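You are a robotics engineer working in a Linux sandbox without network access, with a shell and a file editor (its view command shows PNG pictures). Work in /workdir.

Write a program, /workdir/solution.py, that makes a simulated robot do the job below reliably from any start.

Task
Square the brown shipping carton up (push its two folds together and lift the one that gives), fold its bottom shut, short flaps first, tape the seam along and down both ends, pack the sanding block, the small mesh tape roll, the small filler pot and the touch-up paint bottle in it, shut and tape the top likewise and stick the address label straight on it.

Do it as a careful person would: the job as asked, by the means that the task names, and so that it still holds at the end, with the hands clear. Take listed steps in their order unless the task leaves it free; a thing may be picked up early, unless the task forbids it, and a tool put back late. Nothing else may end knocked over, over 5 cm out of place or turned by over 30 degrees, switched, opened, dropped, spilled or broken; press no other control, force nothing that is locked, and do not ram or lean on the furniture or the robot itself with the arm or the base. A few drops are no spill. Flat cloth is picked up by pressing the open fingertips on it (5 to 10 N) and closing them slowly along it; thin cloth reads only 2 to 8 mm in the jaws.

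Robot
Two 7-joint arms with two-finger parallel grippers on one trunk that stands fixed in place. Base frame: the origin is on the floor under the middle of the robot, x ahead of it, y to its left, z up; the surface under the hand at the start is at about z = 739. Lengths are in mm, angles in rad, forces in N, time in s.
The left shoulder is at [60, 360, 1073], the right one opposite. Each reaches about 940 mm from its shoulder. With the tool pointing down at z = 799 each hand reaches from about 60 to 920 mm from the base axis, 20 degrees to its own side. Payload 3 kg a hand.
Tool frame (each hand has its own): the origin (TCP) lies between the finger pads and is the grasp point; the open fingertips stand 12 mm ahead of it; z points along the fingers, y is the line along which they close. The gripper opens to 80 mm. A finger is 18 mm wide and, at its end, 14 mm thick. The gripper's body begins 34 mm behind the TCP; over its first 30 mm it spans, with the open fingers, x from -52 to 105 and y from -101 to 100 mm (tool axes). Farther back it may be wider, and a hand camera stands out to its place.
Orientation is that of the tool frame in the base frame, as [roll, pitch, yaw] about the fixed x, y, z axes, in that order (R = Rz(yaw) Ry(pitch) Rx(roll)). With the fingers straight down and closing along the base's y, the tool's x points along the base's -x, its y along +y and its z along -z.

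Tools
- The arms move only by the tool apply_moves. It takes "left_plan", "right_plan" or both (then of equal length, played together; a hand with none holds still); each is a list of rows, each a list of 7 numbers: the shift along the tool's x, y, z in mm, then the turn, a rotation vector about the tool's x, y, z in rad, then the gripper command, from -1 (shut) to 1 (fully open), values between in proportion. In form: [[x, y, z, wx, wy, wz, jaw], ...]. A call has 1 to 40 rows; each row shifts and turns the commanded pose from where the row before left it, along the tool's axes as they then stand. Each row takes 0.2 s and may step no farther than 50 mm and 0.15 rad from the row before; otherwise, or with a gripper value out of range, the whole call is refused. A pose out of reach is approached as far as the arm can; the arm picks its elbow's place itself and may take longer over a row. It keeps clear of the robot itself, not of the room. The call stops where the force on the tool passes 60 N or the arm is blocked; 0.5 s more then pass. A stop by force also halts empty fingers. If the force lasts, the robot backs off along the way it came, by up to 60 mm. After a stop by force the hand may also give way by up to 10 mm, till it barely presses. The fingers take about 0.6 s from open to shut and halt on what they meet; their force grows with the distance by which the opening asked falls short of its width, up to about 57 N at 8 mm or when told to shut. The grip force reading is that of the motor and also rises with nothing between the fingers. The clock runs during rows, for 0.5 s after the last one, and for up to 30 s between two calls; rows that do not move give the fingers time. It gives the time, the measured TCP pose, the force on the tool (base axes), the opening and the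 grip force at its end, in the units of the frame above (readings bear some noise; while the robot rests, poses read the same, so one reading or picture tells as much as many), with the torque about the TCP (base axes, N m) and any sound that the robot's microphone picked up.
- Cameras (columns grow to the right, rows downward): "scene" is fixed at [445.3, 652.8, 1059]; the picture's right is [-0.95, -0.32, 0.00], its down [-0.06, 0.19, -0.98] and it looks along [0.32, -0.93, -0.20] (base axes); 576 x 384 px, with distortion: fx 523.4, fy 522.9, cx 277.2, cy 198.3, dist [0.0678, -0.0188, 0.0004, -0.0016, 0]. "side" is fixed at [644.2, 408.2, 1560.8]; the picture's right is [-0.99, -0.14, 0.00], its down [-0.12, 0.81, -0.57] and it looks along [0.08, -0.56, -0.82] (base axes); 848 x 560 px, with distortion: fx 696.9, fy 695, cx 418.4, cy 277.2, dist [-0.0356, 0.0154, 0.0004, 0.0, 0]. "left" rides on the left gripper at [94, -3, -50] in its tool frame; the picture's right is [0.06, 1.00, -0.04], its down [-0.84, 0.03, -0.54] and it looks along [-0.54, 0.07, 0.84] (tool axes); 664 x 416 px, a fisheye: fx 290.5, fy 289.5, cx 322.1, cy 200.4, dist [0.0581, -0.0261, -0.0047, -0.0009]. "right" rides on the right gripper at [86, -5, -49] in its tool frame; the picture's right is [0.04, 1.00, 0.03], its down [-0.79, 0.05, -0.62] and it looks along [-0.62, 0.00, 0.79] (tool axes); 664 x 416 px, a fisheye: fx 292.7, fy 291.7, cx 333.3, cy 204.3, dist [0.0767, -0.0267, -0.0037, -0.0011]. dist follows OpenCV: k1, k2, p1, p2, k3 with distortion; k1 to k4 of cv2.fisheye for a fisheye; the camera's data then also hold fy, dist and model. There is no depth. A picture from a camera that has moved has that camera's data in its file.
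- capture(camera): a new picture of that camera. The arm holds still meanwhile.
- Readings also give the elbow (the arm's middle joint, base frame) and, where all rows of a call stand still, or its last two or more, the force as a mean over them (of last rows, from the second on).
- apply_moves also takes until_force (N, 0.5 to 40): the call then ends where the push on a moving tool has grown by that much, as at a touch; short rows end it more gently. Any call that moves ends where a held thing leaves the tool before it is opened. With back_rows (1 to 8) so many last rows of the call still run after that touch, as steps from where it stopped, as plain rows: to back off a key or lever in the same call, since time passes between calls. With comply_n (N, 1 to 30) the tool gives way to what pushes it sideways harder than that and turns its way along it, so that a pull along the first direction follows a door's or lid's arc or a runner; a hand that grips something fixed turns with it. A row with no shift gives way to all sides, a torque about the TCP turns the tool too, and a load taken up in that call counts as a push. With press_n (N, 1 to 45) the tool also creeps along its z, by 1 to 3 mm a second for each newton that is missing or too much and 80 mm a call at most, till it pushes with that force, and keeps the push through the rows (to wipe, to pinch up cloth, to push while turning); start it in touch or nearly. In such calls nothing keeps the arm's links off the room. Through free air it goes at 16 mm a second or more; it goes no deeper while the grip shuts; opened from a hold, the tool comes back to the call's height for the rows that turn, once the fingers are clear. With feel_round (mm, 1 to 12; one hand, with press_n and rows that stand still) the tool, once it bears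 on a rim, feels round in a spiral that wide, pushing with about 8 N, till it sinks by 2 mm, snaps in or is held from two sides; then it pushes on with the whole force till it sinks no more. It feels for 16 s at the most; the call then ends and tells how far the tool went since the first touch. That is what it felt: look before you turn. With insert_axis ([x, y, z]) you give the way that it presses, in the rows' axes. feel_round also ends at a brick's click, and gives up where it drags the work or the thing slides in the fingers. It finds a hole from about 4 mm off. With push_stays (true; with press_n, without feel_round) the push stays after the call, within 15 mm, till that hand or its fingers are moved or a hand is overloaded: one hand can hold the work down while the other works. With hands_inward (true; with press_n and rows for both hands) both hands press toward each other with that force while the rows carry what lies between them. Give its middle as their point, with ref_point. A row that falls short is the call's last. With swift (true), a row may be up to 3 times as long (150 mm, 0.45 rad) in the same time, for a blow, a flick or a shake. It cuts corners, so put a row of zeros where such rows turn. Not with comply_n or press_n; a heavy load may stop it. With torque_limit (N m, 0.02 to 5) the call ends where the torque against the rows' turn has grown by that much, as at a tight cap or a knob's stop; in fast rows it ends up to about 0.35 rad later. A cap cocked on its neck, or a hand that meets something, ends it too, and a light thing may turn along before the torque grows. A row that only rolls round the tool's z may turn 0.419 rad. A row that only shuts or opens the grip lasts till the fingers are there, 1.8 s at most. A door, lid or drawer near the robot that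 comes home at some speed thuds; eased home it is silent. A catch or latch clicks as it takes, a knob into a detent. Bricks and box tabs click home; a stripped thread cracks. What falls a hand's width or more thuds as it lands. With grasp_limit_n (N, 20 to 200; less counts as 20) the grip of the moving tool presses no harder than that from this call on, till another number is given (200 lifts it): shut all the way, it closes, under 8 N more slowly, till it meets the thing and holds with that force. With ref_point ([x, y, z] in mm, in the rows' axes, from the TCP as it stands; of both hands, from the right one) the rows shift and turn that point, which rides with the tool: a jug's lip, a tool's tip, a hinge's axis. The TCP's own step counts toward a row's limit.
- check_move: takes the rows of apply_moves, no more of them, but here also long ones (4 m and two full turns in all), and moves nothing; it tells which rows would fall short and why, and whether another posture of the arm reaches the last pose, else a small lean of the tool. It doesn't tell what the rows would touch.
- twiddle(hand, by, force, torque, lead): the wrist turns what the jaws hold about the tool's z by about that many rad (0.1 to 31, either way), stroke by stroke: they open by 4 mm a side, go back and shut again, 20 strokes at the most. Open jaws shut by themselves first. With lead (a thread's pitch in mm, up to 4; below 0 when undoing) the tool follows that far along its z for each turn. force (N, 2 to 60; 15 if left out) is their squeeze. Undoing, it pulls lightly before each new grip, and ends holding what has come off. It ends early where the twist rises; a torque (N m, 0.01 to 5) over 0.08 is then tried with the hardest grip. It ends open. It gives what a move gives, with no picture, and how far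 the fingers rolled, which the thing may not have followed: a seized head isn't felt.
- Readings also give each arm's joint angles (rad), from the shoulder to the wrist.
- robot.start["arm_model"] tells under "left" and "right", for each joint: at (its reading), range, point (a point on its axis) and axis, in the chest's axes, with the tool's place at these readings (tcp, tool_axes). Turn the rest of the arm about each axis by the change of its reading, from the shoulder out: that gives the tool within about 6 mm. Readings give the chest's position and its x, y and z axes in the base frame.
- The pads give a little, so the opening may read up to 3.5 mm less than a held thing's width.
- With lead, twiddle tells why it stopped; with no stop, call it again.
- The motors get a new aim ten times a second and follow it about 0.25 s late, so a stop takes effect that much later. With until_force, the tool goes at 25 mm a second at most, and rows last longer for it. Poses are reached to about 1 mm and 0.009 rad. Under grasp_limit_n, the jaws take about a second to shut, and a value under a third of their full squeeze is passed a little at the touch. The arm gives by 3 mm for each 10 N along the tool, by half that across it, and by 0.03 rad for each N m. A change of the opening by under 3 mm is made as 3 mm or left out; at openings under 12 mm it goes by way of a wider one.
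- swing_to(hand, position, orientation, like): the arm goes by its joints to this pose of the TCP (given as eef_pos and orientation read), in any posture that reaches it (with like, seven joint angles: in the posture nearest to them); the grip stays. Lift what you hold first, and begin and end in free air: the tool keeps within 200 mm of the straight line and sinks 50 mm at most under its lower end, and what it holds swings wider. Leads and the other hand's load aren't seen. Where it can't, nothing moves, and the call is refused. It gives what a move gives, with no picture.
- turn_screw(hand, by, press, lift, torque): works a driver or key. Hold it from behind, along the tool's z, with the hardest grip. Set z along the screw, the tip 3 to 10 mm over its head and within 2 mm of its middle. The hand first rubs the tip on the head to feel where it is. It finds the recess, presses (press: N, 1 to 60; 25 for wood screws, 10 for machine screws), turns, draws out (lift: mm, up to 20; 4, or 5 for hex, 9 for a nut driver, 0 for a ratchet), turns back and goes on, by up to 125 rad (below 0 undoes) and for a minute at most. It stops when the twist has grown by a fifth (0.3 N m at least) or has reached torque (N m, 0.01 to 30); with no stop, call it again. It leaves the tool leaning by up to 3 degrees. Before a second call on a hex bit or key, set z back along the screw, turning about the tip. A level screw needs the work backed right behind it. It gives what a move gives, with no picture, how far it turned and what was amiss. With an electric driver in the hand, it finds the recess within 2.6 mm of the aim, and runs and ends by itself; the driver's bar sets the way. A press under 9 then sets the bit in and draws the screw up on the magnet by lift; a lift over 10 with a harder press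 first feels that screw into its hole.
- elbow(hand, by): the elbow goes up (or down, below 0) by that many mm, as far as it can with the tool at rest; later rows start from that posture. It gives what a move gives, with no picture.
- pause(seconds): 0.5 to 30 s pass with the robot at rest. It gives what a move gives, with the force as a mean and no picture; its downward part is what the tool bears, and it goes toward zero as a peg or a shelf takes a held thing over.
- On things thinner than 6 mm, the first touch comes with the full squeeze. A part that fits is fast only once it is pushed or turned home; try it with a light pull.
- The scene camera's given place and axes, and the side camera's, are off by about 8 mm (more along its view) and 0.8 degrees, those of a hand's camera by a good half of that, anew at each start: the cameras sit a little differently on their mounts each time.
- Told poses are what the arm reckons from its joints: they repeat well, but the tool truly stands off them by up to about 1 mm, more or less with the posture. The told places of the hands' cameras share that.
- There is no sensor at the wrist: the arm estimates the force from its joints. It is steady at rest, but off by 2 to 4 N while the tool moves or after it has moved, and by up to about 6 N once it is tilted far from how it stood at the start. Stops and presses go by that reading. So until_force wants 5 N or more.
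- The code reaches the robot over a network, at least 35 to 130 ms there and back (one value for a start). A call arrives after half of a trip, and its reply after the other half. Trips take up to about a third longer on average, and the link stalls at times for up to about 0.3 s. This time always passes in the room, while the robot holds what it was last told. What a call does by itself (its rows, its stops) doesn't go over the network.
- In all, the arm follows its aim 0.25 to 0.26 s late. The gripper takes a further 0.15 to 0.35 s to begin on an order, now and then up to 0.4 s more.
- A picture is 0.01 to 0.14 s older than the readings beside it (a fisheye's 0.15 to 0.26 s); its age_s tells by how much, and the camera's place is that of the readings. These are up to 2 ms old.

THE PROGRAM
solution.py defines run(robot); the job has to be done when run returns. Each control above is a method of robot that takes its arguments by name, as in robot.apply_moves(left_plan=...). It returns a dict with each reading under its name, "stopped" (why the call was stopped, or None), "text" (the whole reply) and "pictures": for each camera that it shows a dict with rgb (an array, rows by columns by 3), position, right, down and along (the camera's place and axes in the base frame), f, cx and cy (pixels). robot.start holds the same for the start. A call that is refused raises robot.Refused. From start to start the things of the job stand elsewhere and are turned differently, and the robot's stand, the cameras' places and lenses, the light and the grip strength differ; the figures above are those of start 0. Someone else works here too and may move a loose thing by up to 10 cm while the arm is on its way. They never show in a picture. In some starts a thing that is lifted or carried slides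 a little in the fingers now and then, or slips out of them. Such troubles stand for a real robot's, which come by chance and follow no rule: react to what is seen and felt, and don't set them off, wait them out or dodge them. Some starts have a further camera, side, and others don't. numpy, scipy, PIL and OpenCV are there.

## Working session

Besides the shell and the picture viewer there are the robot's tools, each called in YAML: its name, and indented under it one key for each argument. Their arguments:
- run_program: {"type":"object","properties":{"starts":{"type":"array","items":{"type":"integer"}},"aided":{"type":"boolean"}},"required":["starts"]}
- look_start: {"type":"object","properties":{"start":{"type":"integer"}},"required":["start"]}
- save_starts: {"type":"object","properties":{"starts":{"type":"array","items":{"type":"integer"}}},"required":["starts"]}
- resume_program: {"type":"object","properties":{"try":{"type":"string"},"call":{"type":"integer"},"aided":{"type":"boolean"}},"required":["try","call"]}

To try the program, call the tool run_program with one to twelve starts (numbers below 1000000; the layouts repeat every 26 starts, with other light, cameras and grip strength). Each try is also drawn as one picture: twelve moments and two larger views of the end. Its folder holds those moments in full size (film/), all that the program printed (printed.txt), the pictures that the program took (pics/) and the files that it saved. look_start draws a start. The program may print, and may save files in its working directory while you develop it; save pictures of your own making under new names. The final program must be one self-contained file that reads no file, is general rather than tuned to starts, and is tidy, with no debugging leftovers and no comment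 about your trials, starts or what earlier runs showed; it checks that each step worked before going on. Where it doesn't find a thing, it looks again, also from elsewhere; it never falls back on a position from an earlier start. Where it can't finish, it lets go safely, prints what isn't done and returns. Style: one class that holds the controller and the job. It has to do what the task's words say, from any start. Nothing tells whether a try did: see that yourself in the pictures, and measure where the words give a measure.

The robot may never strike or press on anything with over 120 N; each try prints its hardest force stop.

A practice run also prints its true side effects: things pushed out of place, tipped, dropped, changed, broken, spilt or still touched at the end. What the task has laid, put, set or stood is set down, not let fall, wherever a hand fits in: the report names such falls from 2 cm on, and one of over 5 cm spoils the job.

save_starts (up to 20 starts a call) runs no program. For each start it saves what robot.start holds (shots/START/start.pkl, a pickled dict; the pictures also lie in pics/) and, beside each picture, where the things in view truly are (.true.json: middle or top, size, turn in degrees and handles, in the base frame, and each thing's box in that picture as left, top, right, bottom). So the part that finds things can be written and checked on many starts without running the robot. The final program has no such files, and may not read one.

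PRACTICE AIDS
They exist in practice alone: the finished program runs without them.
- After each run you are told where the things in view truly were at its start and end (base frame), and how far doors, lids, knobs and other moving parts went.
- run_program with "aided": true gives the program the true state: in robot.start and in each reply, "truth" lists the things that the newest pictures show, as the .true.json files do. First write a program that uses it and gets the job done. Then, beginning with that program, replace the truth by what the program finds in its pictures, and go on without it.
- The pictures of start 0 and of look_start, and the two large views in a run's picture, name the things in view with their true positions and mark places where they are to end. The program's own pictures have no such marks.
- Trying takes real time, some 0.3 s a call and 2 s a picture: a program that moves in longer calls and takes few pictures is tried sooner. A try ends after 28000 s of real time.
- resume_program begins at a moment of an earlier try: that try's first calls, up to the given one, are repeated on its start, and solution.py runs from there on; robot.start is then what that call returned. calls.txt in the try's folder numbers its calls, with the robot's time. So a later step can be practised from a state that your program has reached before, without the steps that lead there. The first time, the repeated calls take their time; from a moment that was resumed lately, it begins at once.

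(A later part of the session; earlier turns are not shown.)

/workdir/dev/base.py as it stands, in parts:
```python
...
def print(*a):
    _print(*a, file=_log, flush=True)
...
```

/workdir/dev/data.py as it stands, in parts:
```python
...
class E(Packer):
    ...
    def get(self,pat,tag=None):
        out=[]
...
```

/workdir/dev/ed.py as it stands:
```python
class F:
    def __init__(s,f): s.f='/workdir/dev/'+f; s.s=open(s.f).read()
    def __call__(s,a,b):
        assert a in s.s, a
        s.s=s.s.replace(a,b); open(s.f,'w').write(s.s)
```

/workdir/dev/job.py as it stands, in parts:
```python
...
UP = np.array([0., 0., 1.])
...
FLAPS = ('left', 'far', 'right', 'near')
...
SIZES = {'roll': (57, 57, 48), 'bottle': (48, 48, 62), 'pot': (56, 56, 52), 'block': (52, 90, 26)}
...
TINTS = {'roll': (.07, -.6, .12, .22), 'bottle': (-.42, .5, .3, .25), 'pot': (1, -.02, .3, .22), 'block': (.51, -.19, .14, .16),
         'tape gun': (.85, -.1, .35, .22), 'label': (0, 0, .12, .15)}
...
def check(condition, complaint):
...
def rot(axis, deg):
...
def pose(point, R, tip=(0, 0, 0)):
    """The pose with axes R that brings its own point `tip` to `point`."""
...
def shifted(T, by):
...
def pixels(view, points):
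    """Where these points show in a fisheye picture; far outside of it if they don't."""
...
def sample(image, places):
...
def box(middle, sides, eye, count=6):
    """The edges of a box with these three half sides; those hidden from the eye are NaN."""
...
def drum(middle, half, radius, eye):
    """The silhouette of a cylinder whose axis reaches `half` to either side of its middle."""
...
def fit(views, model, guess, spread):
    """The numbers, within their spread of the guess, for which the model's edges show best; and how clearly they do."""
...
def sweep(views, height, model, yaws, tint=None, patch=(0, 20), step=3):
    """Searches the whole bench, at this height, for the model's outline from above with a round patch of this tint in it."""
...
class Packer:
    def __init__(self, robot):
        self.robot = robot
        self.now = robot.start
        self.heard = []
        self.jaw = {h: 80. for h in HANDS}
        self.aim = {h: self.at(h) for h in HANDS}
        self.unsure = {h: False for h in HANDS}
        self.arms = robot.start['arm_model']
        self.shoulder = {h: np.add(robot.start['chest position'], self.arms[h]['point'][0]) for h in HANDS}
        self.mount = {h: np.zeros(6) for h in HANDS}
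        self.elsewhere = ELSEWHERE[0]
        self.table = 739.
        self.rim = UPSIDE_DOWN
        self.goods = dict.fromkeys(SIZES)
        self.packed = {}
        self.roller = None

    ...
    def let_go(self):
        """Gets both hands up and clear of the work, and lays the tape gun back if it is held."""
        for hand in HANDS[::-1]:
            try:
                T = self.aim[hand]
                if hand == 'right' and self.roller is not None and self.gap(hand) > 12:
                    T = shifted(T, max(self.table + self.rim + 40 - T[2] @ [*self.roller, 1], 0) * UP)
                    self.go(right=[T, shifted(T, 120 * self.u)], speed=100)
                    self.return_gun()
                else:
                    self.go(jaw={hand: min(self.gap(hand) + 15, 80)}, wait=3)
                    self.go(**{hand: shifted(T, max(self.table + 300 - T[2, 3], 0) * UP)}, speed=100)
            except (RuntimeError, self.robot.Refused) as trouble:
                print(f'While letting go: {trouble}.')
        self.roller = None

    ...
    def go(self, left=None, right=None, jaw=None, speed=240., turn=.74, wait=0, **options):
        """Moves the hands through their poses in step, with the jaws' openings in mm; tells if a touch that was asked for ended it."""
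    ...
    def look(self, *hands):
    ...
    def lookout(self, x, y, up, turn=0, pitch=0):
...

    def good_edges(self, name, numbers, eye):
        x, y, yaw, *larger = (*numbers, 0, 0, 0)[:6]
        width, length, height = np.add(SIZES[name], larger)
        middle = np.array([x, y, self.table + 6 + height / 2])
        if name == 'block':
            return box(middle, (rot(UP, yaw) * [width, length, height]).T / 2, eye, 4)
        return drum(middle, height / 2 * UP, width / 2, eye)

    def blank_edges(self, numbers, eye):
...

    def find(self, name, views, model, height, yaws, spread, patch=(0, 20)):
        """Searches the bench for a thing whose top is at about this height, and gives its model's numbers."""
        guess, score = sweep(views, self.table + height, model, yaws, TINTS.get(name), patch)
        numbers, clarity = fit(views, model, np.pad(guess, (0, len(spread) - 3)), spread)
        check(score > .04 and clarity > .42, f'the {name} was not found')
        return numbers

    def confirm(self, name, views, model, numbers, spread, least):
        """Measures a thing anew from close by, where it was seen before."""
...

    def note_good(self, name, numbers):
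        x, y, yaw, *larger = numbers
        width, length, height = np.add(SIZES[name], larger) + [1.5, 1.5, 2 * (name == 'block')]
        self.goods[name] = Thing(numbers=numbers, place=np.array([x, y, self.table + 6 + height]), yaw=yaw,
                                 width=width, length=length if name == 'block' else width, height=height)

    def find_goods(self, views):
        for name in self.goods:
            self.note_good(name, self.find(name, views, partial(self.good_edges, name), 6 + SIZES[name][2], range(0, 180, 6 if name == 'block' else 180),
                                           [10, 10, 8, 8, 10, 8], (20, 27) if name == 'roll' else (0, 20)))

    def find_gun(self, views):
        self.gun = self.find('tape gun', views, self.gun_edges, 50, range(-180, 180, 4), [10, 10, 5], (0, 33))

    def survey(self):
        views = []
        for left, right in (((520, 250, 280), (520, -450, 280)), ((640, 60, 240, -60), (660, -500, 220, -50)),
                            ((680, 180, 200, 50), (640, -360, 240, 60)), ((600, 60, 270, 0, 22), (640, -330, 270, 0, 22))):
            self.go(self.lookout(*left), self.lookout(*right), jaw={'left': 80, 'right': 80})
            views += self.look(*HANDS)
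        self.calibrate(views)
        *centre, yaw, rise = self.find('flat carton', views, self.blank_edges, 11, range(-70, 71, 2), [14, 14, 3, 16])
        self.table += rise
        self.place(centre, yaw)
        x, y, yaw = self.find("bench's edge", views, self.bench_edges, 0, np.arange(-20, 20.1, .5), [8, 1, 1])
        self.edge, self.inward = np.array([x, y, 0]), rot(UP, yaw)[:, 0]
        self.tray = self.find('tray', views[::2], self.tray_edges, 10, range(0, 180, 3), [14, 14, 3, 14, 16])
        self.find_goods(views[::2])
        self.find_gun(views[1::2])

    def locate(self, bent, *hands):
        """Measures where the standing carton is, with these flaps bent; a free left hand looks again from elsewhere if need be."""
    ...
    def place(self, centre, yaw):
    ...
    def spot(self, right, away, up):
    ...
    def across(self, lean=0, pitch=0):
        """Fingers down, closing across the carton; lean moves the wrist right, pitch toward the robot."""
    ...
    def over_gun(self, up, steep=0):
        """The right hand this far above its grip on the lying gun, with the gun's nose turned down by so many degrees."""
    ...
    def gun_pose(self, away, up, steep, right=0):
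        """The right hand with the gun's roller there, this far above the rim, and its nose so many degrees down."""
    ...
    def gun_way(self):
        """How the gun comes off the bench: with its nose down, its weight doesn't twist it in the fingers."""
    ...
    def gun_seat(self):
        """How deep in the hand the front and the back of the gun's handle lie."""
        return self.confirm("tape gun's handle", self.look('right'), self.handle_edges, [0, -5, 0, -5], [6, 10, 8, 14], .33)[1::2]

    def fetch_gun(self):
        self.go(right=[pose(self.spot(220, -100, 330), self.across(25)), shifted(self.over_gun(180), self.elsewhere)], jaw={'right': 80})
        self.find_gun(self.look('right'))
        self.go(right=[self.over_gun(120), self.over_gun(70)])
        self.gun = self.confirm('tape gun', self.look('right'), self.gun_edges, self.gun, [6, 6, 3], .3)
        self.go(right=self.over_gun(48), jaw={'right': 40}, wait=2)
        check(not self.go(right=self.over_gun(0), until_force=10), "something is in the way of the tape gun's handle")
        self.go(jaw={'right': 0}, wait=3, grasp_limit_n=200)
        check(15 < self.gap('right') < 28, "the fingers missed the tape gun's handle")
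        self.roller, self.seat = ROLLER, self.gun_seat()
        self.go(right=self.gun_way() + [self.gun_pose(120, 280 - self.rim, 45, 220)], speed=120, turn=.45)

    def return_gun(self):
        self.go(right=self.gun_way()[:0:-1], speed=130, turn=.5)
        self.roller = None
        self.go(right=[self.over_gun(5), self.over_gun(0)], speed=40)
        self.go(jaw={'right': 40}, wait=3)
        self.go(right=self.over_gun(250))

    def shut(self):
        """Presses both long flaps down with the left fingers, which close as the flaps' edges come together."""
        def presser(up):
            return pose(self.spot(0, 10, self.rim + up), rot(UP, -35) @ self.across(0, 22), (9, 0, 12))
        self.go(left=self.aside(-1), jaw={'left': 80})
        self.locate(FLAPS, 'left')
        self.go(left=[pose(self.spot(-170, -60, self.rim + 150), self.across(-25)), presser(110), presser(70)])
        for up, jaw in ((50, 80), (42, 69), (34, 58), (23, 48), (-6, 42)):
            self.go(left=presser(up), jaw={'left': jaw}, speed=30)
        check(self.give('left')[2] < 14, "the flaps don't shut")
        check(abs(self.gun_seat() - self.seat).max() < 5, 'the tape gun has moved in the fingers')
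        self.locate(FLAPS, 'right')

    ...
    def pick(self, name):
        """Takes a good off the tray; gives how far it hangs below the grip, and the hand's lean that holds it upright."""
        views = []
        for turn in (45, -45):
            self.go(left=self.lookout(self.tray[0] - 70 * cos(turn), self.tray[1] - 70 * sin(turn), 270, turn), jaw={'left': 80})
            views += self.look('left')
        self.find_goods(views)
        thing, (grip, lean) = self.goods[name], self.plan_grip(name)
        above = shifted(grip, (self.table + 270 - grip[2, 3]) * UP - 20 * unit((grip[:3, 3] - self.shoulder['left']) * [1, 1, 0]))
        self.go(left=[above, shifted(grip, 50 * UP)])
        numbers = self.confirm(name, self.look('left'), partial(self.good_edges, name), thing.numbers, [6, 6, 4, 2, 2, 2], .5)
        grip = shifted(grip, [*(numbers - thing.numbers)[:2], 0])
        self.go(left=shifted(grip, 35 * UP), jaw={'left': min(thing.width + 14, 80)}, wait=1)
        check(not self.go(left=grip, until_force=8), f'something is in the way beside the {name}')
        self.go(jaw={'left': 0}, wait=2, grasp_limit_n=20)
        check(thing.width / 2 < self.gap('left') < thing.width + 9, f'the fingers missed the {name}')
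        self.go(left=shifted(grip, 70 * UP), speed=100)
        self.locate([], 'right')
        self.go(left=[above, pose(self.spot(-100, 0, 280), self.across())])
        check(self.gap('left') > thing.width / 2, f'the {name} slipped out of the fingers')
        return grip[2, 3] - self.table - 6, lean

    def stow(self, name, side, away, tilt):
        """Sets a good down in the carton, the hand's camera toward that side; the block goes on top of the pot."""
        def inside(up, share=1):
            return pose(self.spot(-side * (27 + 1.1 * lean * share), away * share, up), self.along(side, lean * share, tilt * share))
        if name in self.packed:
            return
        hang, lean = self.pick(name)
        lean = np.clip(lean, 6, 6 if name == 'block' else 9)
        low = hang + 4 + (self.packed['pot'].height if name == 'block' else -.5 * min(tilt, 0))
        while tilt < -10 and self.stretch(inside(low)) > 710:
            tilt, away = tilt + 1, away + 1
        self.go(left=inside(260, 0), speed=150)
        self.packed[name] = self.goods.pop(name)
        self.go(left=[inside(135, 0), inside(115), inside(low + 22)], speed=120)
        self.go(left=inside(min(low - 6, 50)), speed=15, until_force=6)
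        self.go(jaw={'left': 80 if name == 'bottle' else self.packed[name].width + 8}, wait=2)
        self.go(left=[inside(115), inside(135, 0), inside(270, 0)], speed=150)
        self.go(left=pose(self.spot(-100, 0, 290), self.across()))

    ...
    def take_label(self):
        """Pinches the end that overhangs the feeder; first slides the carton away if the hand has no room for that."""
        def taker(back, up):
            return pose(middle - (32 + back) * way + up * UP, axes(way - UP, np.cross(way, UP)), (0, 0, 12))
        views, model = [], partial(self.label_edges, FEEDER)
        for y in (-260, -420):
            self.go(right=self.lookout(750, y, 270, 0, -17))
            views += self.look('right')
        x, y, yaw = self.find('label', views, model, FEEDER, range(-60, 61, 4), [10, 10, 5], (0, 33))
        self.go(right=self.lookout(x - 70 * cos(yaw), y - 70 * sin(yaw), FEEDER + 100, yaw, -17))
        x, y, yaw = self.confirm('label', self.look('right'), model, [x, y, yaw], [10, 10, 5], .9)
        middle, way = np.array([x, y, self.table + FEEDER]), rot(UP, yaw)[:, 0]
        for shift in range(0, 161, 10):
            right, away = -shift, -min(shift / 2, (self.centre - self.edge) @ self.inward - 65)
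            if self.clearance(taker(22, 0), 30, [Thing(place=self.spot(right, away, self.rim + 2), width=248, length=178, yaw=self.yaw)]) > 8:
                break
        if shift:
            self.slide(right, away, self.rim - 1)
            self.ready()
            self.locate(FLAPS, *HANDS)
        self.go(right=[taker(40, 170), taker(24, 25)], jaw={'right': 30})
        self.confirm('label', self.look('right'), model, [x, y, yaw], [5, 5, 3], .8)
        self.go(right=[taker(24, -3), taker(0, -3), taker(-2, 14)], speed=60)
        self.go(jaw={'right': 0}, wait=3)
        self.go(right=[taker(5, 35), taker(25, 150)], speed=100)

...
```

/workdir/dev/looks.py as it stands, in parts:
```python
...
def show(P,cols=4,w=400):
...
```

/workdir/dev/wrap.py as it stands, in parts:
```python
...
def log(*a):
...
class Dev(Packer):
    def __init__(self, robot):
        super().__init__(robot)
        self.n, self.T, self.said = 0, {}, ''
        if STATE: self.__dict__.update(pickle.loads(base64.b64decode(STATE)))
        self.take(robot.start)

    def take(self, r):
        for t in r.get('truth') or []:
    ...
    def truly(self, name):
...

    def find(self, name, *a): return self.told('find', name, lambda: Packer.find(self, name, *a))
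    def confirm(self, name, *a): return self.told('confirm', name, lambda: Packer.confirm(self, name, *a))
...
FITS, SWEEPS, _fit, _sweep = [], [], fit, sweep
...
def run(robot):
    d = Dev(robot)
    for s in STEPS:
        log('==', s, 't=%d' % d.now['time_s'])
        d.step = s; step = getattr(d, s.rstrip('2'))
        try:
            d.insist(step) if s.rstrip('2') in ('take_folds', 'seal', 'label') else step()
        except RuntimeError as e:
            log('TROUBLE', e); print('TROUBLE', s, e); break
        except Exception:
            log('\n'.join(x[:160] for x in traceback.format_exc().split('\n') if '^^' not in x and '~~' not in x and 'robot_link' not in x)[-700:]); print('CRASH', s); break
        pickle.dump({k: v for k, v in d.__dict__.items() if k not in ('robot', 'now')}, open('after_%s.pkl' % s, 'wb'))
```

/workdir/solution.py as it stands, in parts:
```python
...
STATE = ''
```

View /tmp/m.png

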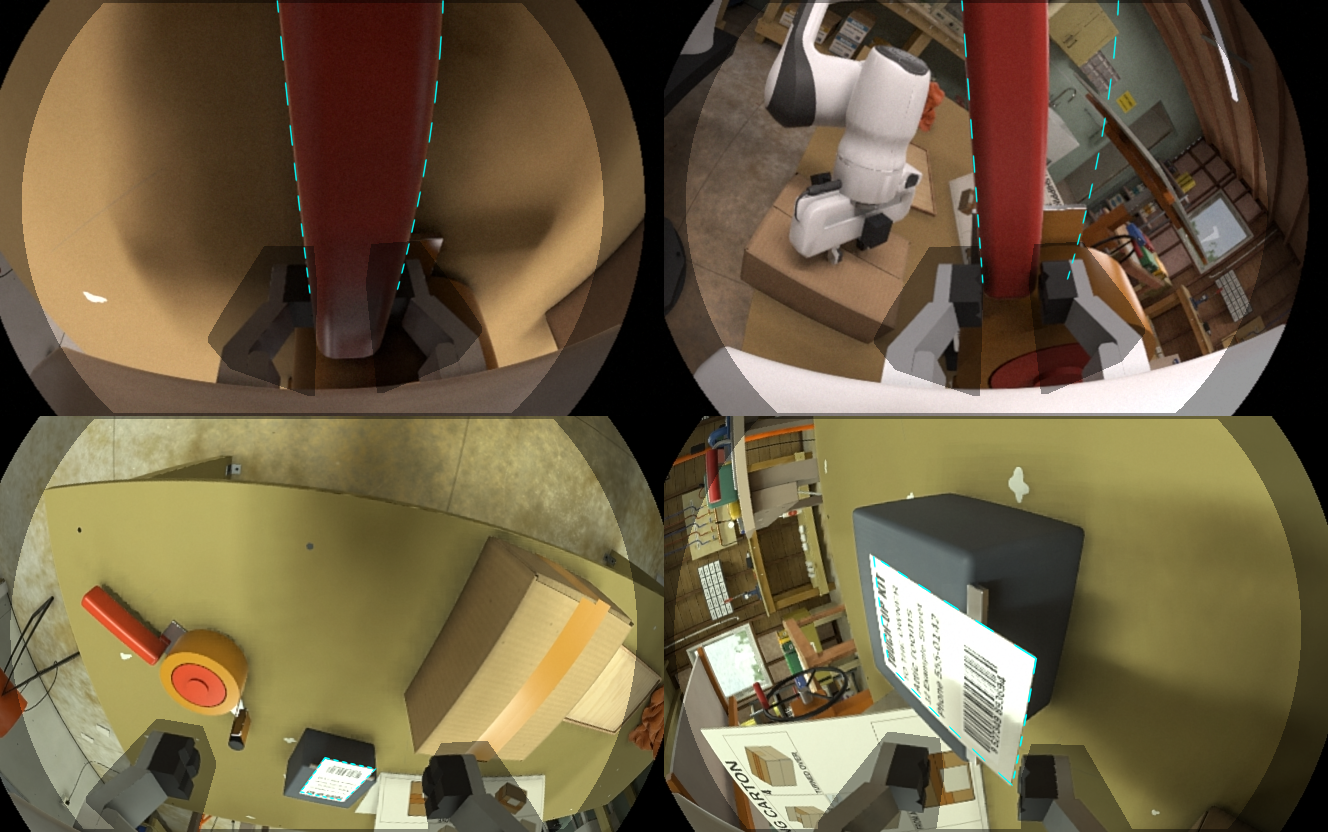

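```bash
cd /workdir/dev
cat > /tmp/b.py <<'E'
import sys; sys.path.insert(0,'/workdir/dev')
from data import *
ims=[]
for run in sorted(glob.glob('/workdir/runs/07[23]*')):
    e=E(os.path.basename(run))
    for v in e.get('*seal*right*'):
        p=e.p=v.picture
        if not 15<p['gap']<28 or p['T']['red tape gun']['n']!=p['n']: continue
        if p['tag']=='shut' and last[0]==p['n']-2: continue
        last=p['n'],
        H=p['tool']; g=H[:3,:3].T@(p['T']['red tape gun']['centre']-H[:3,3])
        n,q=max((fit([v],e.handle_edges,[0,z,0,z],[5,9,6,12]) for z in (-5,7,19)),key=lambda f:f[1])
        xs=np.arange(20,-45,-1.)
        pts=np.array([[(x,y,n[1]-10,1) for x in xs] for y in (-2,-1,0,1,2)])@H[:3].T
        t=sample(v.tone,pixels(v,pts)).mean(0); red=t[:,1]+t[:,2]
        step=np.linalg.norm(np.gradient(t,axis=0),axis=1)
        print(p['file'][:12],p['tag'][:4],g,n[1::2],'q%.2f'%q,'end',xs[step.argmax()],xs[np.gradient(red).argmin()],xs[np.gradient(t[:,2]).argmin()])
        ims.append(p['rgb'][250:416,270:430])
show(ims[::2][:40],10,150)
E
python3 /tmp/b.py > /tmp/o.txt; awk 'NR%2==0' /tmp/o.txt | cut -c1-90 | head -34;  awk 'NR%2==1' /tmp/o.txt | cut -c1-90 | head -12
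```

```text
072:52_195_s shut [-30.9  17.8   1.1] [-5.2 -4.4] q0.81 end -4.0 -4.0 6.0
072:52_480_s shut [-30.8  17.2  -0.3] [-6.5 -5.8] q0.71 end 0.0 0.0 6.0
072:54_163_s shut [-31.7  16.8   0.4] [-5.6 -5.9] q0.78 end -8.0 -8.0 -8.0
072:54_448_s shut [-30.7  17.8  -0.3] [-6.8 -6. ] q0.70 end -6.0 -5.0 -6.0
072:55_165_s shut [-33.8  16.6   0.6] [-5.7 -5.4] q0.97 end -35.0 -11.0 -11.0
072:55_450_s shut [-32.3  17.5   1. ] [-5.7 -6.3] q0.82 end -35.0 -9.0 -9.0
072:56_163_s shut [-32.5  16.9   1.3] [-4.1 -5.1] q0.96 end -13.0 -13.0 -13.0
072:56_448_s shut [-29.7  17.4  -0.2] [-6.3 -6.5] q0.80 end -40.0 -8.0 -8.0
072:58_163_s shut [-32.1  17.5   0.7] [-4.9 -5.1] q0.77 end -11.0 -11.0 -11.0
072:58_448_s shut [-32.1  17.2  -0.4] [-6.5 -5.5] q0.71 end -10.0 -10.0 -10.0
072:60_223_s shut [-35.2  17.9   0.2] [-5.1 -5.2] q0.79 end -13.0 -13.0 -13.0
072:60_508_s shut [-35.6  17.3   0.9] [-5.  -5.2] q0.81 end -14.0 -14.0 -14.0
072:61_195_s shut [-33.9  16.7  -0.6] [-5.8 -4.5] q0.91 end 6.0 6.0 20.0
072:61_482_s shut [-31.9  17.7   0.8] [-4.2 -3.7] q0.92 end 3.0 3.0 20.0
072:61_562_s shut [-31.1  17.3   1.5] [-3.4 -3.4] q0.89 end -1.0 0.0 17.0
072:61_640_s shut [-32.4  17.    2.1] [-3.5 -2.8] q0.90 end 1.0 1.0 11.0
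072:61_718_s shut [-34.   17.    0.1] [-4.7 -4.3] q0.89 end 4.0 4.0 8.0
072:62_195_s shut [-34.5  16.6  -1. ] [-7.3 -3.3] q0.73 end -6.0 -6.0 -6.0
073:53_163_s shut [-32.6  17.3   1.6] [-3.7 -3.5] q1.00 end -19.0 -10.0 -11.0
073:53_450_s shut [-32.   16.8  -0.2] [-6.4 -4.8] q0.86 end -12.0 -6.0 -7.0
073:54_161_s shut [-31.2  17.4  -0.1] [-6.6 -7.2] q0.77 end -7.0 -7.0 -7.0
073:54_446_s shut [-32.7  17.4   0.8] [-6.4 -6. ] q0.74 end -8.0 -8.0 -8.0
073:57_165_s shut [-30.3  16.9  -0. ] [-7.  -5.9] q0.96 end 8.0 8.0 12.0
073:57_450_s shut [-32.8  17.5  -0.2] [-7.2 -7.1] q0.82 end 8.0 8.0 19.0
073:59_164_s shut [-32.2  16.6   0.2] [-6.1 -6.7] q0.83 end -11.0 -10.0 -11.0
073:59_452_s shut [-29.4  17.    0. ] [-5.5 -6.2] q0.84 end -7.0 -7.0 -7.0
073:61_195_s shut [-35.2  17.   -0.5] [-4.9 -4.2] q0.90 end 6.0 6.0 13.0
073:61_482_s shut [-37.6  17.8  -1.1] [-4.5 -5.3] q0.84 end 6.0 6.0 15.0
073:62_165_s shut [-33.6  16.8   1.6] [-7.5 -3.1] q0.76 end -6.0 -5.0 -6.0
073:62_450_s shut [-40.2  16.8  21.8] [22.7 30.9] q0.88 end -20.0 -21.0 -21.0
072:52_175_s fetc [-30.7  16.3   0.7] [-5.8 -4.4] q0.62 end -1.0 -1.0 12.0
072:52_460_s fetc [-31.   16.9  -0.5] [-6.9 -5.1] q0.63 end 3.0 3.0 12.0
072:54_143_s fetc [-31.4  17.4   0.5] [-5.6 -5.5] q0.66 end -8.0 -9.0 -9.0
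072:54_428_s fetc [-30.5  17.5   0.1] [-7.1 -6.9] q0.71 end -4.0 -5.0 -4.0
072:55_145_s fetc [-34.3  17.7   0.4] [-6.6 -5.2] q0.80 end -32.0 -10.0 -9.0
072:55_430_s fetc [-31.9  17.1   0.9] [-6.2 -5.3] q0.77 end -31.0 -7.0 -7.0
072:56_143_s fetc [-33.   17.7   0.3] [-6.6 -3.8] q0.78 end -38.0 -6.0 -6.0
072:56_428_s fetc [-30.9  17.4  -0.5] [-7.5 -6. ] q0.73 end -35.0 -5.0 -5.0
072:58_143_s fetc [-31.8  17.6   0.8] [-5.8 -4.7] q0.53 end -9.0 -9.0 -9.0
072:58_428_s fetc [-31.9  17.4  -0.5] [-6.8 -5.7] q0.66 end -9.0 -9.0 -9.0
072:60_203_s fetc [-34.7  17.6   0.7] [-5.8 -4. ] q0.78 end -9.0 -10.0 -9.0
072:60_488_s fetc [-35.6  17.8   0.6] [-6.6 -4.6] q0.77 end -8.0 -9.0 -9.0
```

View /tmp/m.png

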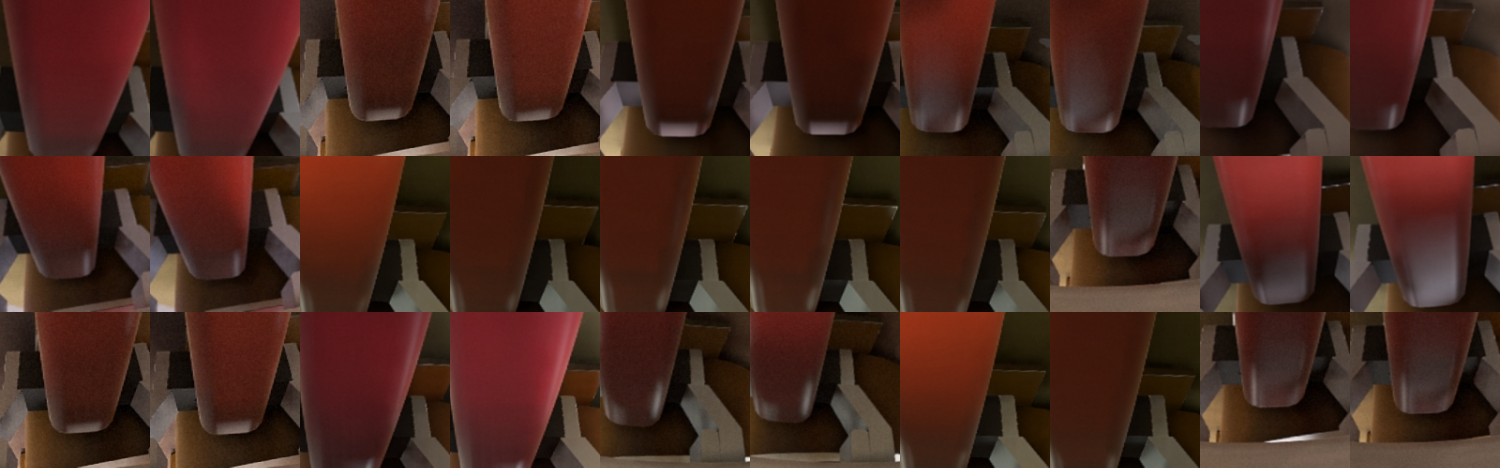

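```bash
cd /workdir/dev && cp job.py job_073.py && cat > /tmp/e.py <<'E'
from ed import F
rep=F('job.py')
rep("""                    self.go(**{hand: shifted(T, max(self.table + 300 - T[2, 3], 0) * UP)}, speed=100)
""","""                    T = shifted(T, max(self.table + 300 - T[2, 3], 0) * UP)
                    outward = max(100 - T[1, 3], 0) if hand == 'left' else min(-340 - T[1, 3], 0)
                    self.go(**{hand: [T, shifted(T, [0, outward, 0])]}, speed=100)
""")
rep('''    def good_edges(self, name, numbers, eye):
        x, y, yaw, *larger = (*numbers, 0, 0, 0)[:6]
        width, length, height = np.add(SIZES[name], larger)
        middle = np.array([x, y, self.table + 6 + height / 2])
        if name == 'block':
            return box(middle, (rot(UP, yaw) * [width, length, height]).T / 2, eye, 4)
        return drum(middle, height / 2 * UP, width / 2, eye)
''','''    def good_edges(self, name, lying, numbers, eye):
        x, y, yaw, *larger = (*numbers, 0, 0, 0)[:6]
        half = np.add(SIZES[name][::-1 if lying else 1], larger) / 2
        middle, sides = np.array([x, y, self.table + 6 + half[2]]), (rot(UP, yaw) * half).T
        if name == 'block':
            return box(middle, sides, eye, 4)
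        return drum(middle, sides[0], half[2], eye) if lying else drum(middle, sides[2], half[0], eye)
''')
rep('''    def find(self, name, views, model, height, yaws, spread, patch=(0, 20)):
        """Searches the bench for a thing whose top is at about this height, and gives its model's numbers."""
        guess, score = sweep(views, self.table + height, model, yaws, TINTS.get(name), patch)
        numbers, clarity = fit(views, model, np.pad(guess, (0, len(spread) - 3)), spread)
        check(score > .04 and clarity > .42, f'the {name} was not found')
        return numbers
''','''    def search(self, name, views, model, height, yaws, spread, patch=(0, 20)):
        """Searches the bench for a thing whose top is at about this height; gives its model's numbers and how clearly it shows."""
        guess, score = sweep(views, self.table + height, model, yaws, TINTS.get(name), patch)
        numbers, clarity = fit(views, model, np.pad(guess, (0, len(spread) - 3)), spread)
        return numbers, clarity * (score > .04)

    def find(self, name, *how):
        numbers, clarity = self.search(name, *how)
        check(clarity > .42, f'the {name} was not found')
        return numbers
''')
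rep('''    def note_good(self, name, numbers):
        x, y, yaw, *larger = numbers
        width, length, height = np.add(SIZES[name], larger) + [1.5, 1.5, 2 * (name == 'block')]
        self.goods[name] = Thing(numbers=numbers, place=np.array([x, y, self.table + 6 + height]), yaw=yaw,
                                 width=width, length=length if name == 'block' else width, height=height)

    def find_goods(self, views):
        for name in self.goods:
            self.note_good(name, self.find(name, views, partial(self.good_edges, name), 6 + SIZES[name][2], range(0, 180, 6 if name == 'block' else 180),
                                           [10, 10, 8, 8, 10, 8], (20, 27) if name == 'roll' else (0, 20)))
''','''    def find_good(self, name, views):
        """Looks for a good that stands, and unless it shows plainly so, also for one that lies on its side."""
        found, least = None, .42
        for lying in (False, True):
            size, circular, model = SIZES[name][::-1 if lying else 1], name != 'block' and not lying, partial(self.good_edges, name, lying)
            patch = (0, 30) if lying else (20, 27) if name == 'roll' else (0, 20)
            numbers, clarity = self.search(name, views, model, 6 + size[2], [0] if circular else range(0, 180, 6), [10, 10, 8, 8, 10, 8], patch)
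            if clarity > least:
                width, length, height = size + numbers[3:] + [1.5, 1.5, 2 * (name == 'block')]
                found, least = Thing(model=model, numbers=numbers, place=np.array([*numbers[:2], self.table + 6 + height]), yaw=numbers[2],
                                     width=width, length=width if circular else length, height=height), 1.2 * clarity
        check(found, f'the {name} was not found')
        return found
''')
rep("""        self.find_goods(views[::2])
        self.find_gun(views[1::2])
""","""        self.goods = {name: self.find_good(name, views[::2]) for name in SIZES}
        self.gun = self.gun_home = self.find_gun(views[1::2])
""")
rep("        self.gun = self.find('tape gun', views,","        return self.find('tape gun', views,")
rep("        self.goods = dict.fromkeys(SIZES)\n","")
rep("""        self.find_goods(views)
""","""        self.goods = {other: self.find_good(other, views) for other in self.goods}
""")
rep("partial(self.good_edges, name), thing.numbers,","thing.model, thing.numbers,")
rep('''        return self.confirm("tape gun's handle", self.look('right'), self.handle_edges, [0, -5, 0, -5], [6, 10, 8, 14], .33)[1::2]
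''','''        views = self.look('right')
        return max((fit(views, self.handle_edges, [0, z, 0, z], [5, 9, 6, 12]) for z in (-5, 7, 19)), key=lambda found: found[1])[0][1::2]

    def check_seat(self):
        check(abs(self.gun_seat() - self.seat).max() < 5, 'the tape gun has moved in the fingers')
''')
rep("""        self.find_gun(self.look('right'))
        self.go(right=[self.over_gun(120), self.over_gun(70)])
""","""        views = self.look('right')
        if self.elsewhere.any():
            for x, y in ((640, -380), (760, -240)):
                self.go(right=self.lookout(x, y, 320))
                views += self.look('right')
        self.gun = self.find_gun(views)
        self.go(right=[self.over_gun(self.aim['right'][2, 3] - self.table - 40), self.over_gun(70)])
""")
rep("""        self.go(right=self.gun_way() + [self.gun_pose(120, 280 - self.rim, 45, 220)], speed=120, turn=.45)
""","""        self.go(right=self.gun_way(), speed=120, turn=.45)
        self.gun = self.gun_home
        self.check_seat()
        self.go(right=self.gun_pose(120, 280 - self.rim, 45, 220), speed=120, turn=.45)
""")
rep("""        self.go(right=[self.over_gun(5), self.over_gun(0)], speed=40)
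""","""        self.go(right=[self.over_gun(5), self.over_gun(0)], until_force=15)
""")
rep("""        check(abs(self.gun_seat() - self.seat).max() < 5, 'the tape gun has moved in the fingers')
        self.locate(FLAPS, 'right')""","""        self.check_seat()
        self.locate(FLAPS, 'right')""")
rep("model, [x, y, yaw], [5, 5, 3], .8)","model, [x, y, yaw], [8, 8, 3], .5)")
E
PYTHONPATH=. python3 /tmp/e.py
cat > /tmp/b.py <<'E'
import sys; sys.path.insert(0,'/workdir/dev')
from data import *
import time
class G(E):
    def search(self,name,*a):
        r=super().search(name,*a); self.out.append(r[1]); return r
for run in sorted(glob.glob('/workdir/runs/073*'))+sorted(glob.glob('/workdir/runs/072*'))[:6:2]:
    e=G(os.path.basename(run)); V=e.get('*pack_left*','pick'); e.out=[]; t=time.time()
    for vs in (e.get('*take_folds_left*','survey')[:4], V[:2]):
        for n in SIZES: e.find_good(n,vs)
    print(run[-11:],' '.join('%.2f/%.2f'%tuple(x) for x in np.reshape(e.out,(-1,2))),'%.0fs'%(time.time()-t))
E
python3 /tmp/b.py
```

```text
073_start53 1.14/0.33 0.99/0.57 1.16/0.29 1.19/0.37 1.07/0.46 0.98/0.41 1.09/0.32 1.24/0.78 4s
073_start54 1.01/0.54 0.89/0.46 0.97/0.21 1.10/0.31 0.91/0.56 0.93/0.40 1.03/0.33 1.06/0.56 4s
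073_start57 0.95/0.30 0.95/0.41 0.95/0.31 1.49/0.16 0.63/0.40 0.90/0.36 1.05/0.40 1.23/0.44 4s
073_start59 1.06/0.63 1.07/0.32 1.10/0.34 1.29/0.19 0.99/0.45 1.21/0.34 1.16/0.36 1.38/0.52 4s
073_start61 1.00/0.41 0.73/0.23 0.87/0.20 1.00/0.18 0.95/0.36 0.91/0.39 0.95/0.31 0.96/0.17 4s
073_start62 1.14/0.41 0.76/0.44 0.90/0.37 1.41/0.24 1.03/0.44 1.13/0.37 1.13/0.42 1.27/0.52 4s
072_start52 1.08/0.54 0.97/0.60 1.28/0.38 1.19/0.45 0.99/0.68 0.88/0.41 1.15/0.27 1.27/0.55 4s
072_start55 0.71/0.43 0.88/0.43 0.88/0.32 1.10/0.15 0.83/0.35 0.96/0.34 1.13/0.39 1.19/0.26 4s
072_start58 1.16/0.36 1.02/0.40 1.24/0.26 1.31/0.35 1.03/0.52 0.99/0.28 1.20/0.55 1.03/0.26 4s
```

```bash
cd /workdir/dev && cat > /tmp/e.py <<'E'
from ed import F
rep=F('job.py')
rep("""        self.go(left=inside(260, 0), speed=150)
        self.packed[name] = self.goods.pop(name)
        self.go(left=[inside(135, 0), inside(115), inside(low + 22)], speed=120)
""","""        self.packed[name] = self.goods.pop(name)
        self.go(left=[inside(260, 0), inside(135, 0), inside(115), inside(low + 22)], speed=120)
""")
rep("self.go(left=[above, pose(self.spot(-100, 0, 280), self.across())])","self.go(left=[above, pose(self.spot(-88, 0, 280), self.across())])")
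rep('"""Looks for a good that stands, and unless it shows plainly so, also for one that lies on its side."""','"""Finds a good, standing or on its side; a lying one is measured as a box, its width along its axis."""')
rep=F('wrap.py')
rep("        self.take(robot.start)\n","        self.take(robot.start)\n        if STATE and 'gun_home' not in self.__dict__: self.gun_home = self.gun\n")
rep("pickle.dump({k: v for k, v in d.__dict__.items() if k not in ('robot', 'now')}","[g.__dict__.pop('model', None) for g in [*d.goods.values(), *d.packed.values()]]\n        pickle.dump({k: v for k, v in d.__dict__.items() if k not in ('robot', 'now')}")
rep("    def find(self, name, *a):","""    def find_good(self, name, views):
        g = super().find_good(name, views); d = g.place[:2] - self.truly(name)[:2]
        log('  ODD' if np.hypot(*d) > 5 or g.model.args[1] else '  see', 'good', name, d, 'lying' * g.model.args[1], 'q%.2f/%.2f s%.2f/%.2f' % (FITS[-2][1], FITS[-1][1], SWEEPS[-2][1], SWEEPS[-1][1]))
        return g

    def find(self, name, *a):""")
E
PYTHONPATH=. python3 /tmp/e.py
cat > extra.py <<'E'

    def pick(self, name):
        r = super().pick(name)
        if name not in self.__dict__.setdefault('hit', []):
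            self.hit.append(name)
            self.go(left=[pose(self.spot(-215, 60, 280), self.across()), pose(self.spot(-215, 80, 115), self.across(0, 65))])
            self.go(jaw={'left': 80}, wait=4)
            self.go(left=pose(self.spot(-215, 60, 280), self.across()))
            raise RuntimeError('test drop')
        return r

    def check_seat(self):
        if 'gun' not in self.__dict__.setdefault('hit', []):
            self.hit.append('gun')
            self.go(jaw={'right': 40}, wait=4)
            self.go(jaw={'right': 0}, wait=4)
            raise RuntimeError('test drop')
        super().check_seat()
E
cd .. && ./mk.py 73:59 pack seal2
```

```text
resume 073_start59 call 238
```

resume_program:
  try: "073_start59"
  call: 238
  aided: true

```text
start 59: the program ran to its end; ended at 514 s after 199 calls; force stops 0; side effects: owner paint was dropped, not set down; touch-up paint bottle was let fall 8 cm into its place; picture: runs/074_start59/film.png
truly, at the start (base frame, mm): brown shipping carton middle [716.0, -37.0, 740.0], turned -80.0 degrees; sanding block middle [647.0, 234.0, 759.0], turned 127.0 degrees; brown shipping carton inside top [672.0, -44.0, 827.0], turned -80.0 degrees; small mesh tape roll middle [752.0, 323.0, 768.0], turned -20.0 degrees; small filler pot middle [765.0, 240.0, 773.0], turned 167.0 degrees; touch-up paint bottle middle [612.0, 323.0, 774.0], turned 98.0 degrees; address label middle [955.0, -223.0, 814.0], turned -77.0 degrees; brown shipping carton back bottom flap middle [652.0, -220.0, 750.0], turned to 0.0 degrees (shut 90.0, open 0.0); brown shipping carton right bottom flap middle [662.0, -254.0, 743.0], turned to -0.0 degrees (shut 90.0, open 0.0); brown shipping carton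 back wall middle [745.0, -204.0, 750.0], turned to 178.0 degrees (shut 90.0, open 0.0); brown shipping carton front bottom flap middle [623.0, -53.0, 740.0], turned to 0.0 degrees (shut 90.0, open 0.0); brown shipping carton right wall middle [751.0, -239.0, 743.0], turned to 2.0 degrees (shut 90.0, open 0.0); brown shipping carton left bottom flap middle [621.0, -17.0, 747.0], turned to 0.0 degrees (shut 90.0, open 0.0); touch-up goods board middle [690.0, 279.0, 745.0], turned -84.0 degrees; brown shipping carton left wall middle [710.0, -2.0, 747.0], turned to 2.0 degrees (shut 90.0, open 0.0); brown shipping carton back top flap middle [837.0, -188.0, 750.0], turned to 0.0 degrees (shut 90.0, open 0.0)
truly, at the end (base frame, mm): brown shipping carton middle [652.0, -40.0, 791.0], turned -9.0 degrees; sanding block middle [647.0, 234.0, 759.0], turned 127.0 degrees; brown shipping carton inside top [639.0, -125.0, 746.0], turned -9.0 degrees; small mesh tape roll middle [594.0, -159.0, 774.0], turned 80.0 degrees; small filler pot middle [765.0, 240.0, 773.0], turned 167.0 degrees; touch-up paint bottle middle [756.0, 74.0, 763.0], turned 79.0 degrees; address label middle [955.0, -223.0, 814.0], turned -77.0 degrees; brown shipping carton front top flap middle [652.0, -40.0, 885.0], turned to 0.4 degrees (shut 90.0, open 0.0); brown shipping carton front bottom flap middle [645.0, -82.0, 741.0], turned to 90.2 degrees (shut 90.0, open 0.0); touch-up goods board middle [690.0, 279.0, 745.0], turned -84.0 degrees; brown shipping carton back top flap middle [630.0, -211.0, 885.0], turned to 1.3 degrees (shut 90.0, open 0.0); brown shipping carton right wall middle [761.0, -144.0, 791.0], turned to 88.6 degrees (shut 90.0, open 0.0); brown shipping carton right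 top flap middle [761.0, -144.0, 881.0], turned to 0.4 degrees (shut 90.0, open 0.0); brown shipping carton right bottom flap middle [718.0, -138.0, 744.0], turned to 89.9 degrees (shut 90.0, open 0.0); brown shipping carton left bottom flap middle [563.0, -113.0, 744.0], turned to 89.9 degrees (shut 90.0, open 0.0); brown shipping carton left top flap middle [520.0, -108.0, 881.0], turned to 0.4 degrees (shut 90.0, open 0.0)
truly, parts that move: brown shipping carton back bottom flap turns from 90 (shut) to 0 (open) degrees: 0 at the start, -0.2 to 90.3 on the way, 90.2 at the end; brown shipping carton right bottom flap turns from 90 (shut) to 0 (open) degrees: -0 at the start, -0 to 92.4 on the way, 89.9 at the end; brown shipping carton back wall turns from 90 (shut) to 0 (open) degrees: 178 at the start, 89.3 to 178 on the way, 91.4 at the end; brown shipping carton front bottom flap turns from 90 (shut) to 0 (open) degrees: 0 at the start, -3.9 to 90.3 on the way, 90.2 at the end; brown shipping carton right wall turns from 90 (shut) to 0 (open) degrees: 2 at the start, 2 to 90.7 on the way, 88.6 at the end; brown shipping carton left bottom flap turns from 90 (shut) to 0 (open) degrees: 0 at the start, 0 to 96.6 on the way, 89.9 at the end; brown shipping carton left wall turns from 90 (shut) to 0 (open) degrees: 2 at the start, 2 to 90.7 on the way, 88.6 at the end; brown shipping carton back top flap turns from 90 (shut) to 0 (open) degrees: 0 at the start, 0 to 4.9 on the way, 1.3 at the end
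Trying again: test drop.
Trying again: the roll is not where it was.
Trying again: the bottle is not where it was.
Trying again: test drop.
Trying again: the bottle was not found.
Trying again: the bottle was not found.
TROUBLE pack the bottle is not where it was
```

```bash
cd /workdir && grep -v "let_go\|see good [pb][ol][to][ c]" runs/074_start59/log.txt | sed 's/c=[-0-9,]* y[-0-9]* th[0-9]*//; s/  */ /g; s/R [-0-9,]* |//' | grep -v "L [-0-9,]* *$" | cut -c1-150 | head -90; ls runs/074_start59 | grep left.pkl | tr '\n' ' '
```

```text
== pack t=296
 see carton pack ('left', 'right') q0.67
 see good roll [1. 0.4] q0.99/0.45 s0.41/0.17
 see good bottle [1.2 0.3] q1.21/0.35 s0.50/0.19
 see confirm roll [-0. 0.2 0. ] q1.25 
261 pick:969 L 3,0,2  gripl 52/16 
263 pick:971 L 1,0,1  roll -456,24,98 t0 gripl 52/15 
 see carton pick ('right',) q0.89
267 pick:973 L -1,1,-1  roll -89,-2,259 t6 gripl 52/16 
269 pick:1208 L 1,0,0  roll -213,99,104 t59 gripl 52/15 
271 pick:1209 L 1,1,0  roll -251,79,28 t90 
LET GO test drop
 see good roll [2. 1.6] q0.69/0.51 s0.19/0.14
 see good bottle [0.8 0.4] q1.14/0.24 s0.50/0.17
 ODD confirm roll [-0.9 -4.3 -0. ] q0.18 
LET GO the roll is not where it was
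 ODD good roll [-1.5 0.9] lying q0.65/0.96 s0.21/0.17
 see good bottle [0.8 0.4] q1.17/0.40 s0.51/0.21
 ODD confirm roll [3.1 3.3 0. ] q0.62 
319 pick:969 L 0,0,0  roll -246,80,27 t90 gripl 43/16 
321 pick:971 L 2,2,-2  roll -246,80,97 t90 gripl 43/16 
 see carton pick ('right',) q0.77
325 pick:973 L -1,1,-1  roll -88,6,248 t90 gripl 43/16 
327 stow:989 L 0,0,0  roll 42,-42,59 t72 
329 stow:990 L 0,0,2  roll 42,-41,37 t72 11 (left hand): the force on the tool changed by as much as 
331 stow:991 L 0,0,2  roll 42,-42,35 t84 
333 stow:992 L 2,1,-1  roll 42,-44,35 t88 
 see good bottle [1.2 0.3] q1.20/0.35 s0.50/0.19
345 pick:964 L 2,2,0  bottle -420,-119,35 t0 
 ODD confirm bottle [27.9 47.3 0. ] q0.13 
LET GO the bottle is not where it was
 see good bottle [ 0.6 -0.5] q1.23/0.35 s0.48/0.18
 see confirm bottle [ 0.4 -0.3 0. ] q0.92 
373 pick:969 L 1,1,0  gripl 47/15 
375 pick:971 L 1,1,-3  bottle -378,-134,105 t0 gripl 47/16 
 see carton pick ('right',) q0.84
379 pick:973 L 1,1,-2  bottle -87,-4,255 t6 gripl 47/16 
381 pick:1208 L 2,2,-2  w=-80,-7,52 y1 th89 bottle -214,103,103 t59 roll 47,-43,35 t88 gripl 47/17 
383 pick:1209 L 2,1,-1  w=-80,-7,52 y1 th89 bottle -211,75,24 t89 
LET GO test drop
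LET GO the bottle was not found
LET GO the bottle was not found
 ODD good bottle [-21.5 8.3] lying q0.18/0.56 s0.10/0.11
435 pick:964 L 2,-1,-1  w=-80,-7,52 y1 th89 
 ODD confirm bottle [-19.7 8. 0. ] q0.41 
TROUBLE the bottle is not where it was
look_243_pack_left.pkl look_247_pack_left.pkl look_251_pack_left.pkl look_255_pack_left.pkl look_285_pack_left.pkl look_289_pack_left.pkl look_293_pack_left.pkl look_305_pack_left.pkl look_309_pack_left.pkl look_313_pack_left.pkl look_339_pack_left.pkl look_343_pack_left.pkl look_347_pack_left.pkl look_359_pack_left.pkl look_363_pack_left.pkl look_367_pack_left.pkl look_397_pack_left.pkl look_401_pack_left.pkl look_413_pack_left.pkl look_417_pack_left.pkl look_429_pack_left.pkl look_433_pack_left.pkl look_437_pack_left.pkl 
```

```bash
cd /workdir/dev && cat > /tmp/b.py <<'E'
import sys; sys.path.insert(0,'/workdir/dev')
from data import *
e=E('074_start59'); ims=[]
for pat,name,k in (('28[59]','roll','small mesh tape roll'),('293','roll','small mesh tape roll'),('397','bottle','touch-up paint bottle'),('401','bottle','touch-up paint bottle'),('437','bottle','touch-up paint bottle')):
  for v in e.get(pat+'*left'):
    t=v.picture['T'][k]; print(t)
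    c=pixels(v,np.array(t['centre'])).astype(int); r=60 if pat in ('28[59]','397','401') else 150
    im=cv2.getRectSubPix(v.picture['rgb'],(2*r,2*r),(float(c[0]),float(c[1]))); ims.append(cv2.resize(im,(400,400),interpolation=cv2.INTER_CUBIC))
show(ims,3,400)
E
python3 /tmp/b.py | cut -c1-170 | sed -n '1p;4p'
```

```text
{'name': 'small mesh tape roll', 'centre': [772.0, 112.0, 767.0], 'size': [57.0, 57.0, 45.0], 'yaw': 74.0, 'tilt': 90, 'foot_top_z': [730.0, 804.0], 'n': 285}
{'name': 'touch-up paint bottle', 'centre': [756.0, 74.0, 763.0], 'size': [49.0, 49.0, 59.0], 'yaw': 79.0, 'tilt': 89, 'foot_top_z': [728.0, 798.0], 'n': 397}
```

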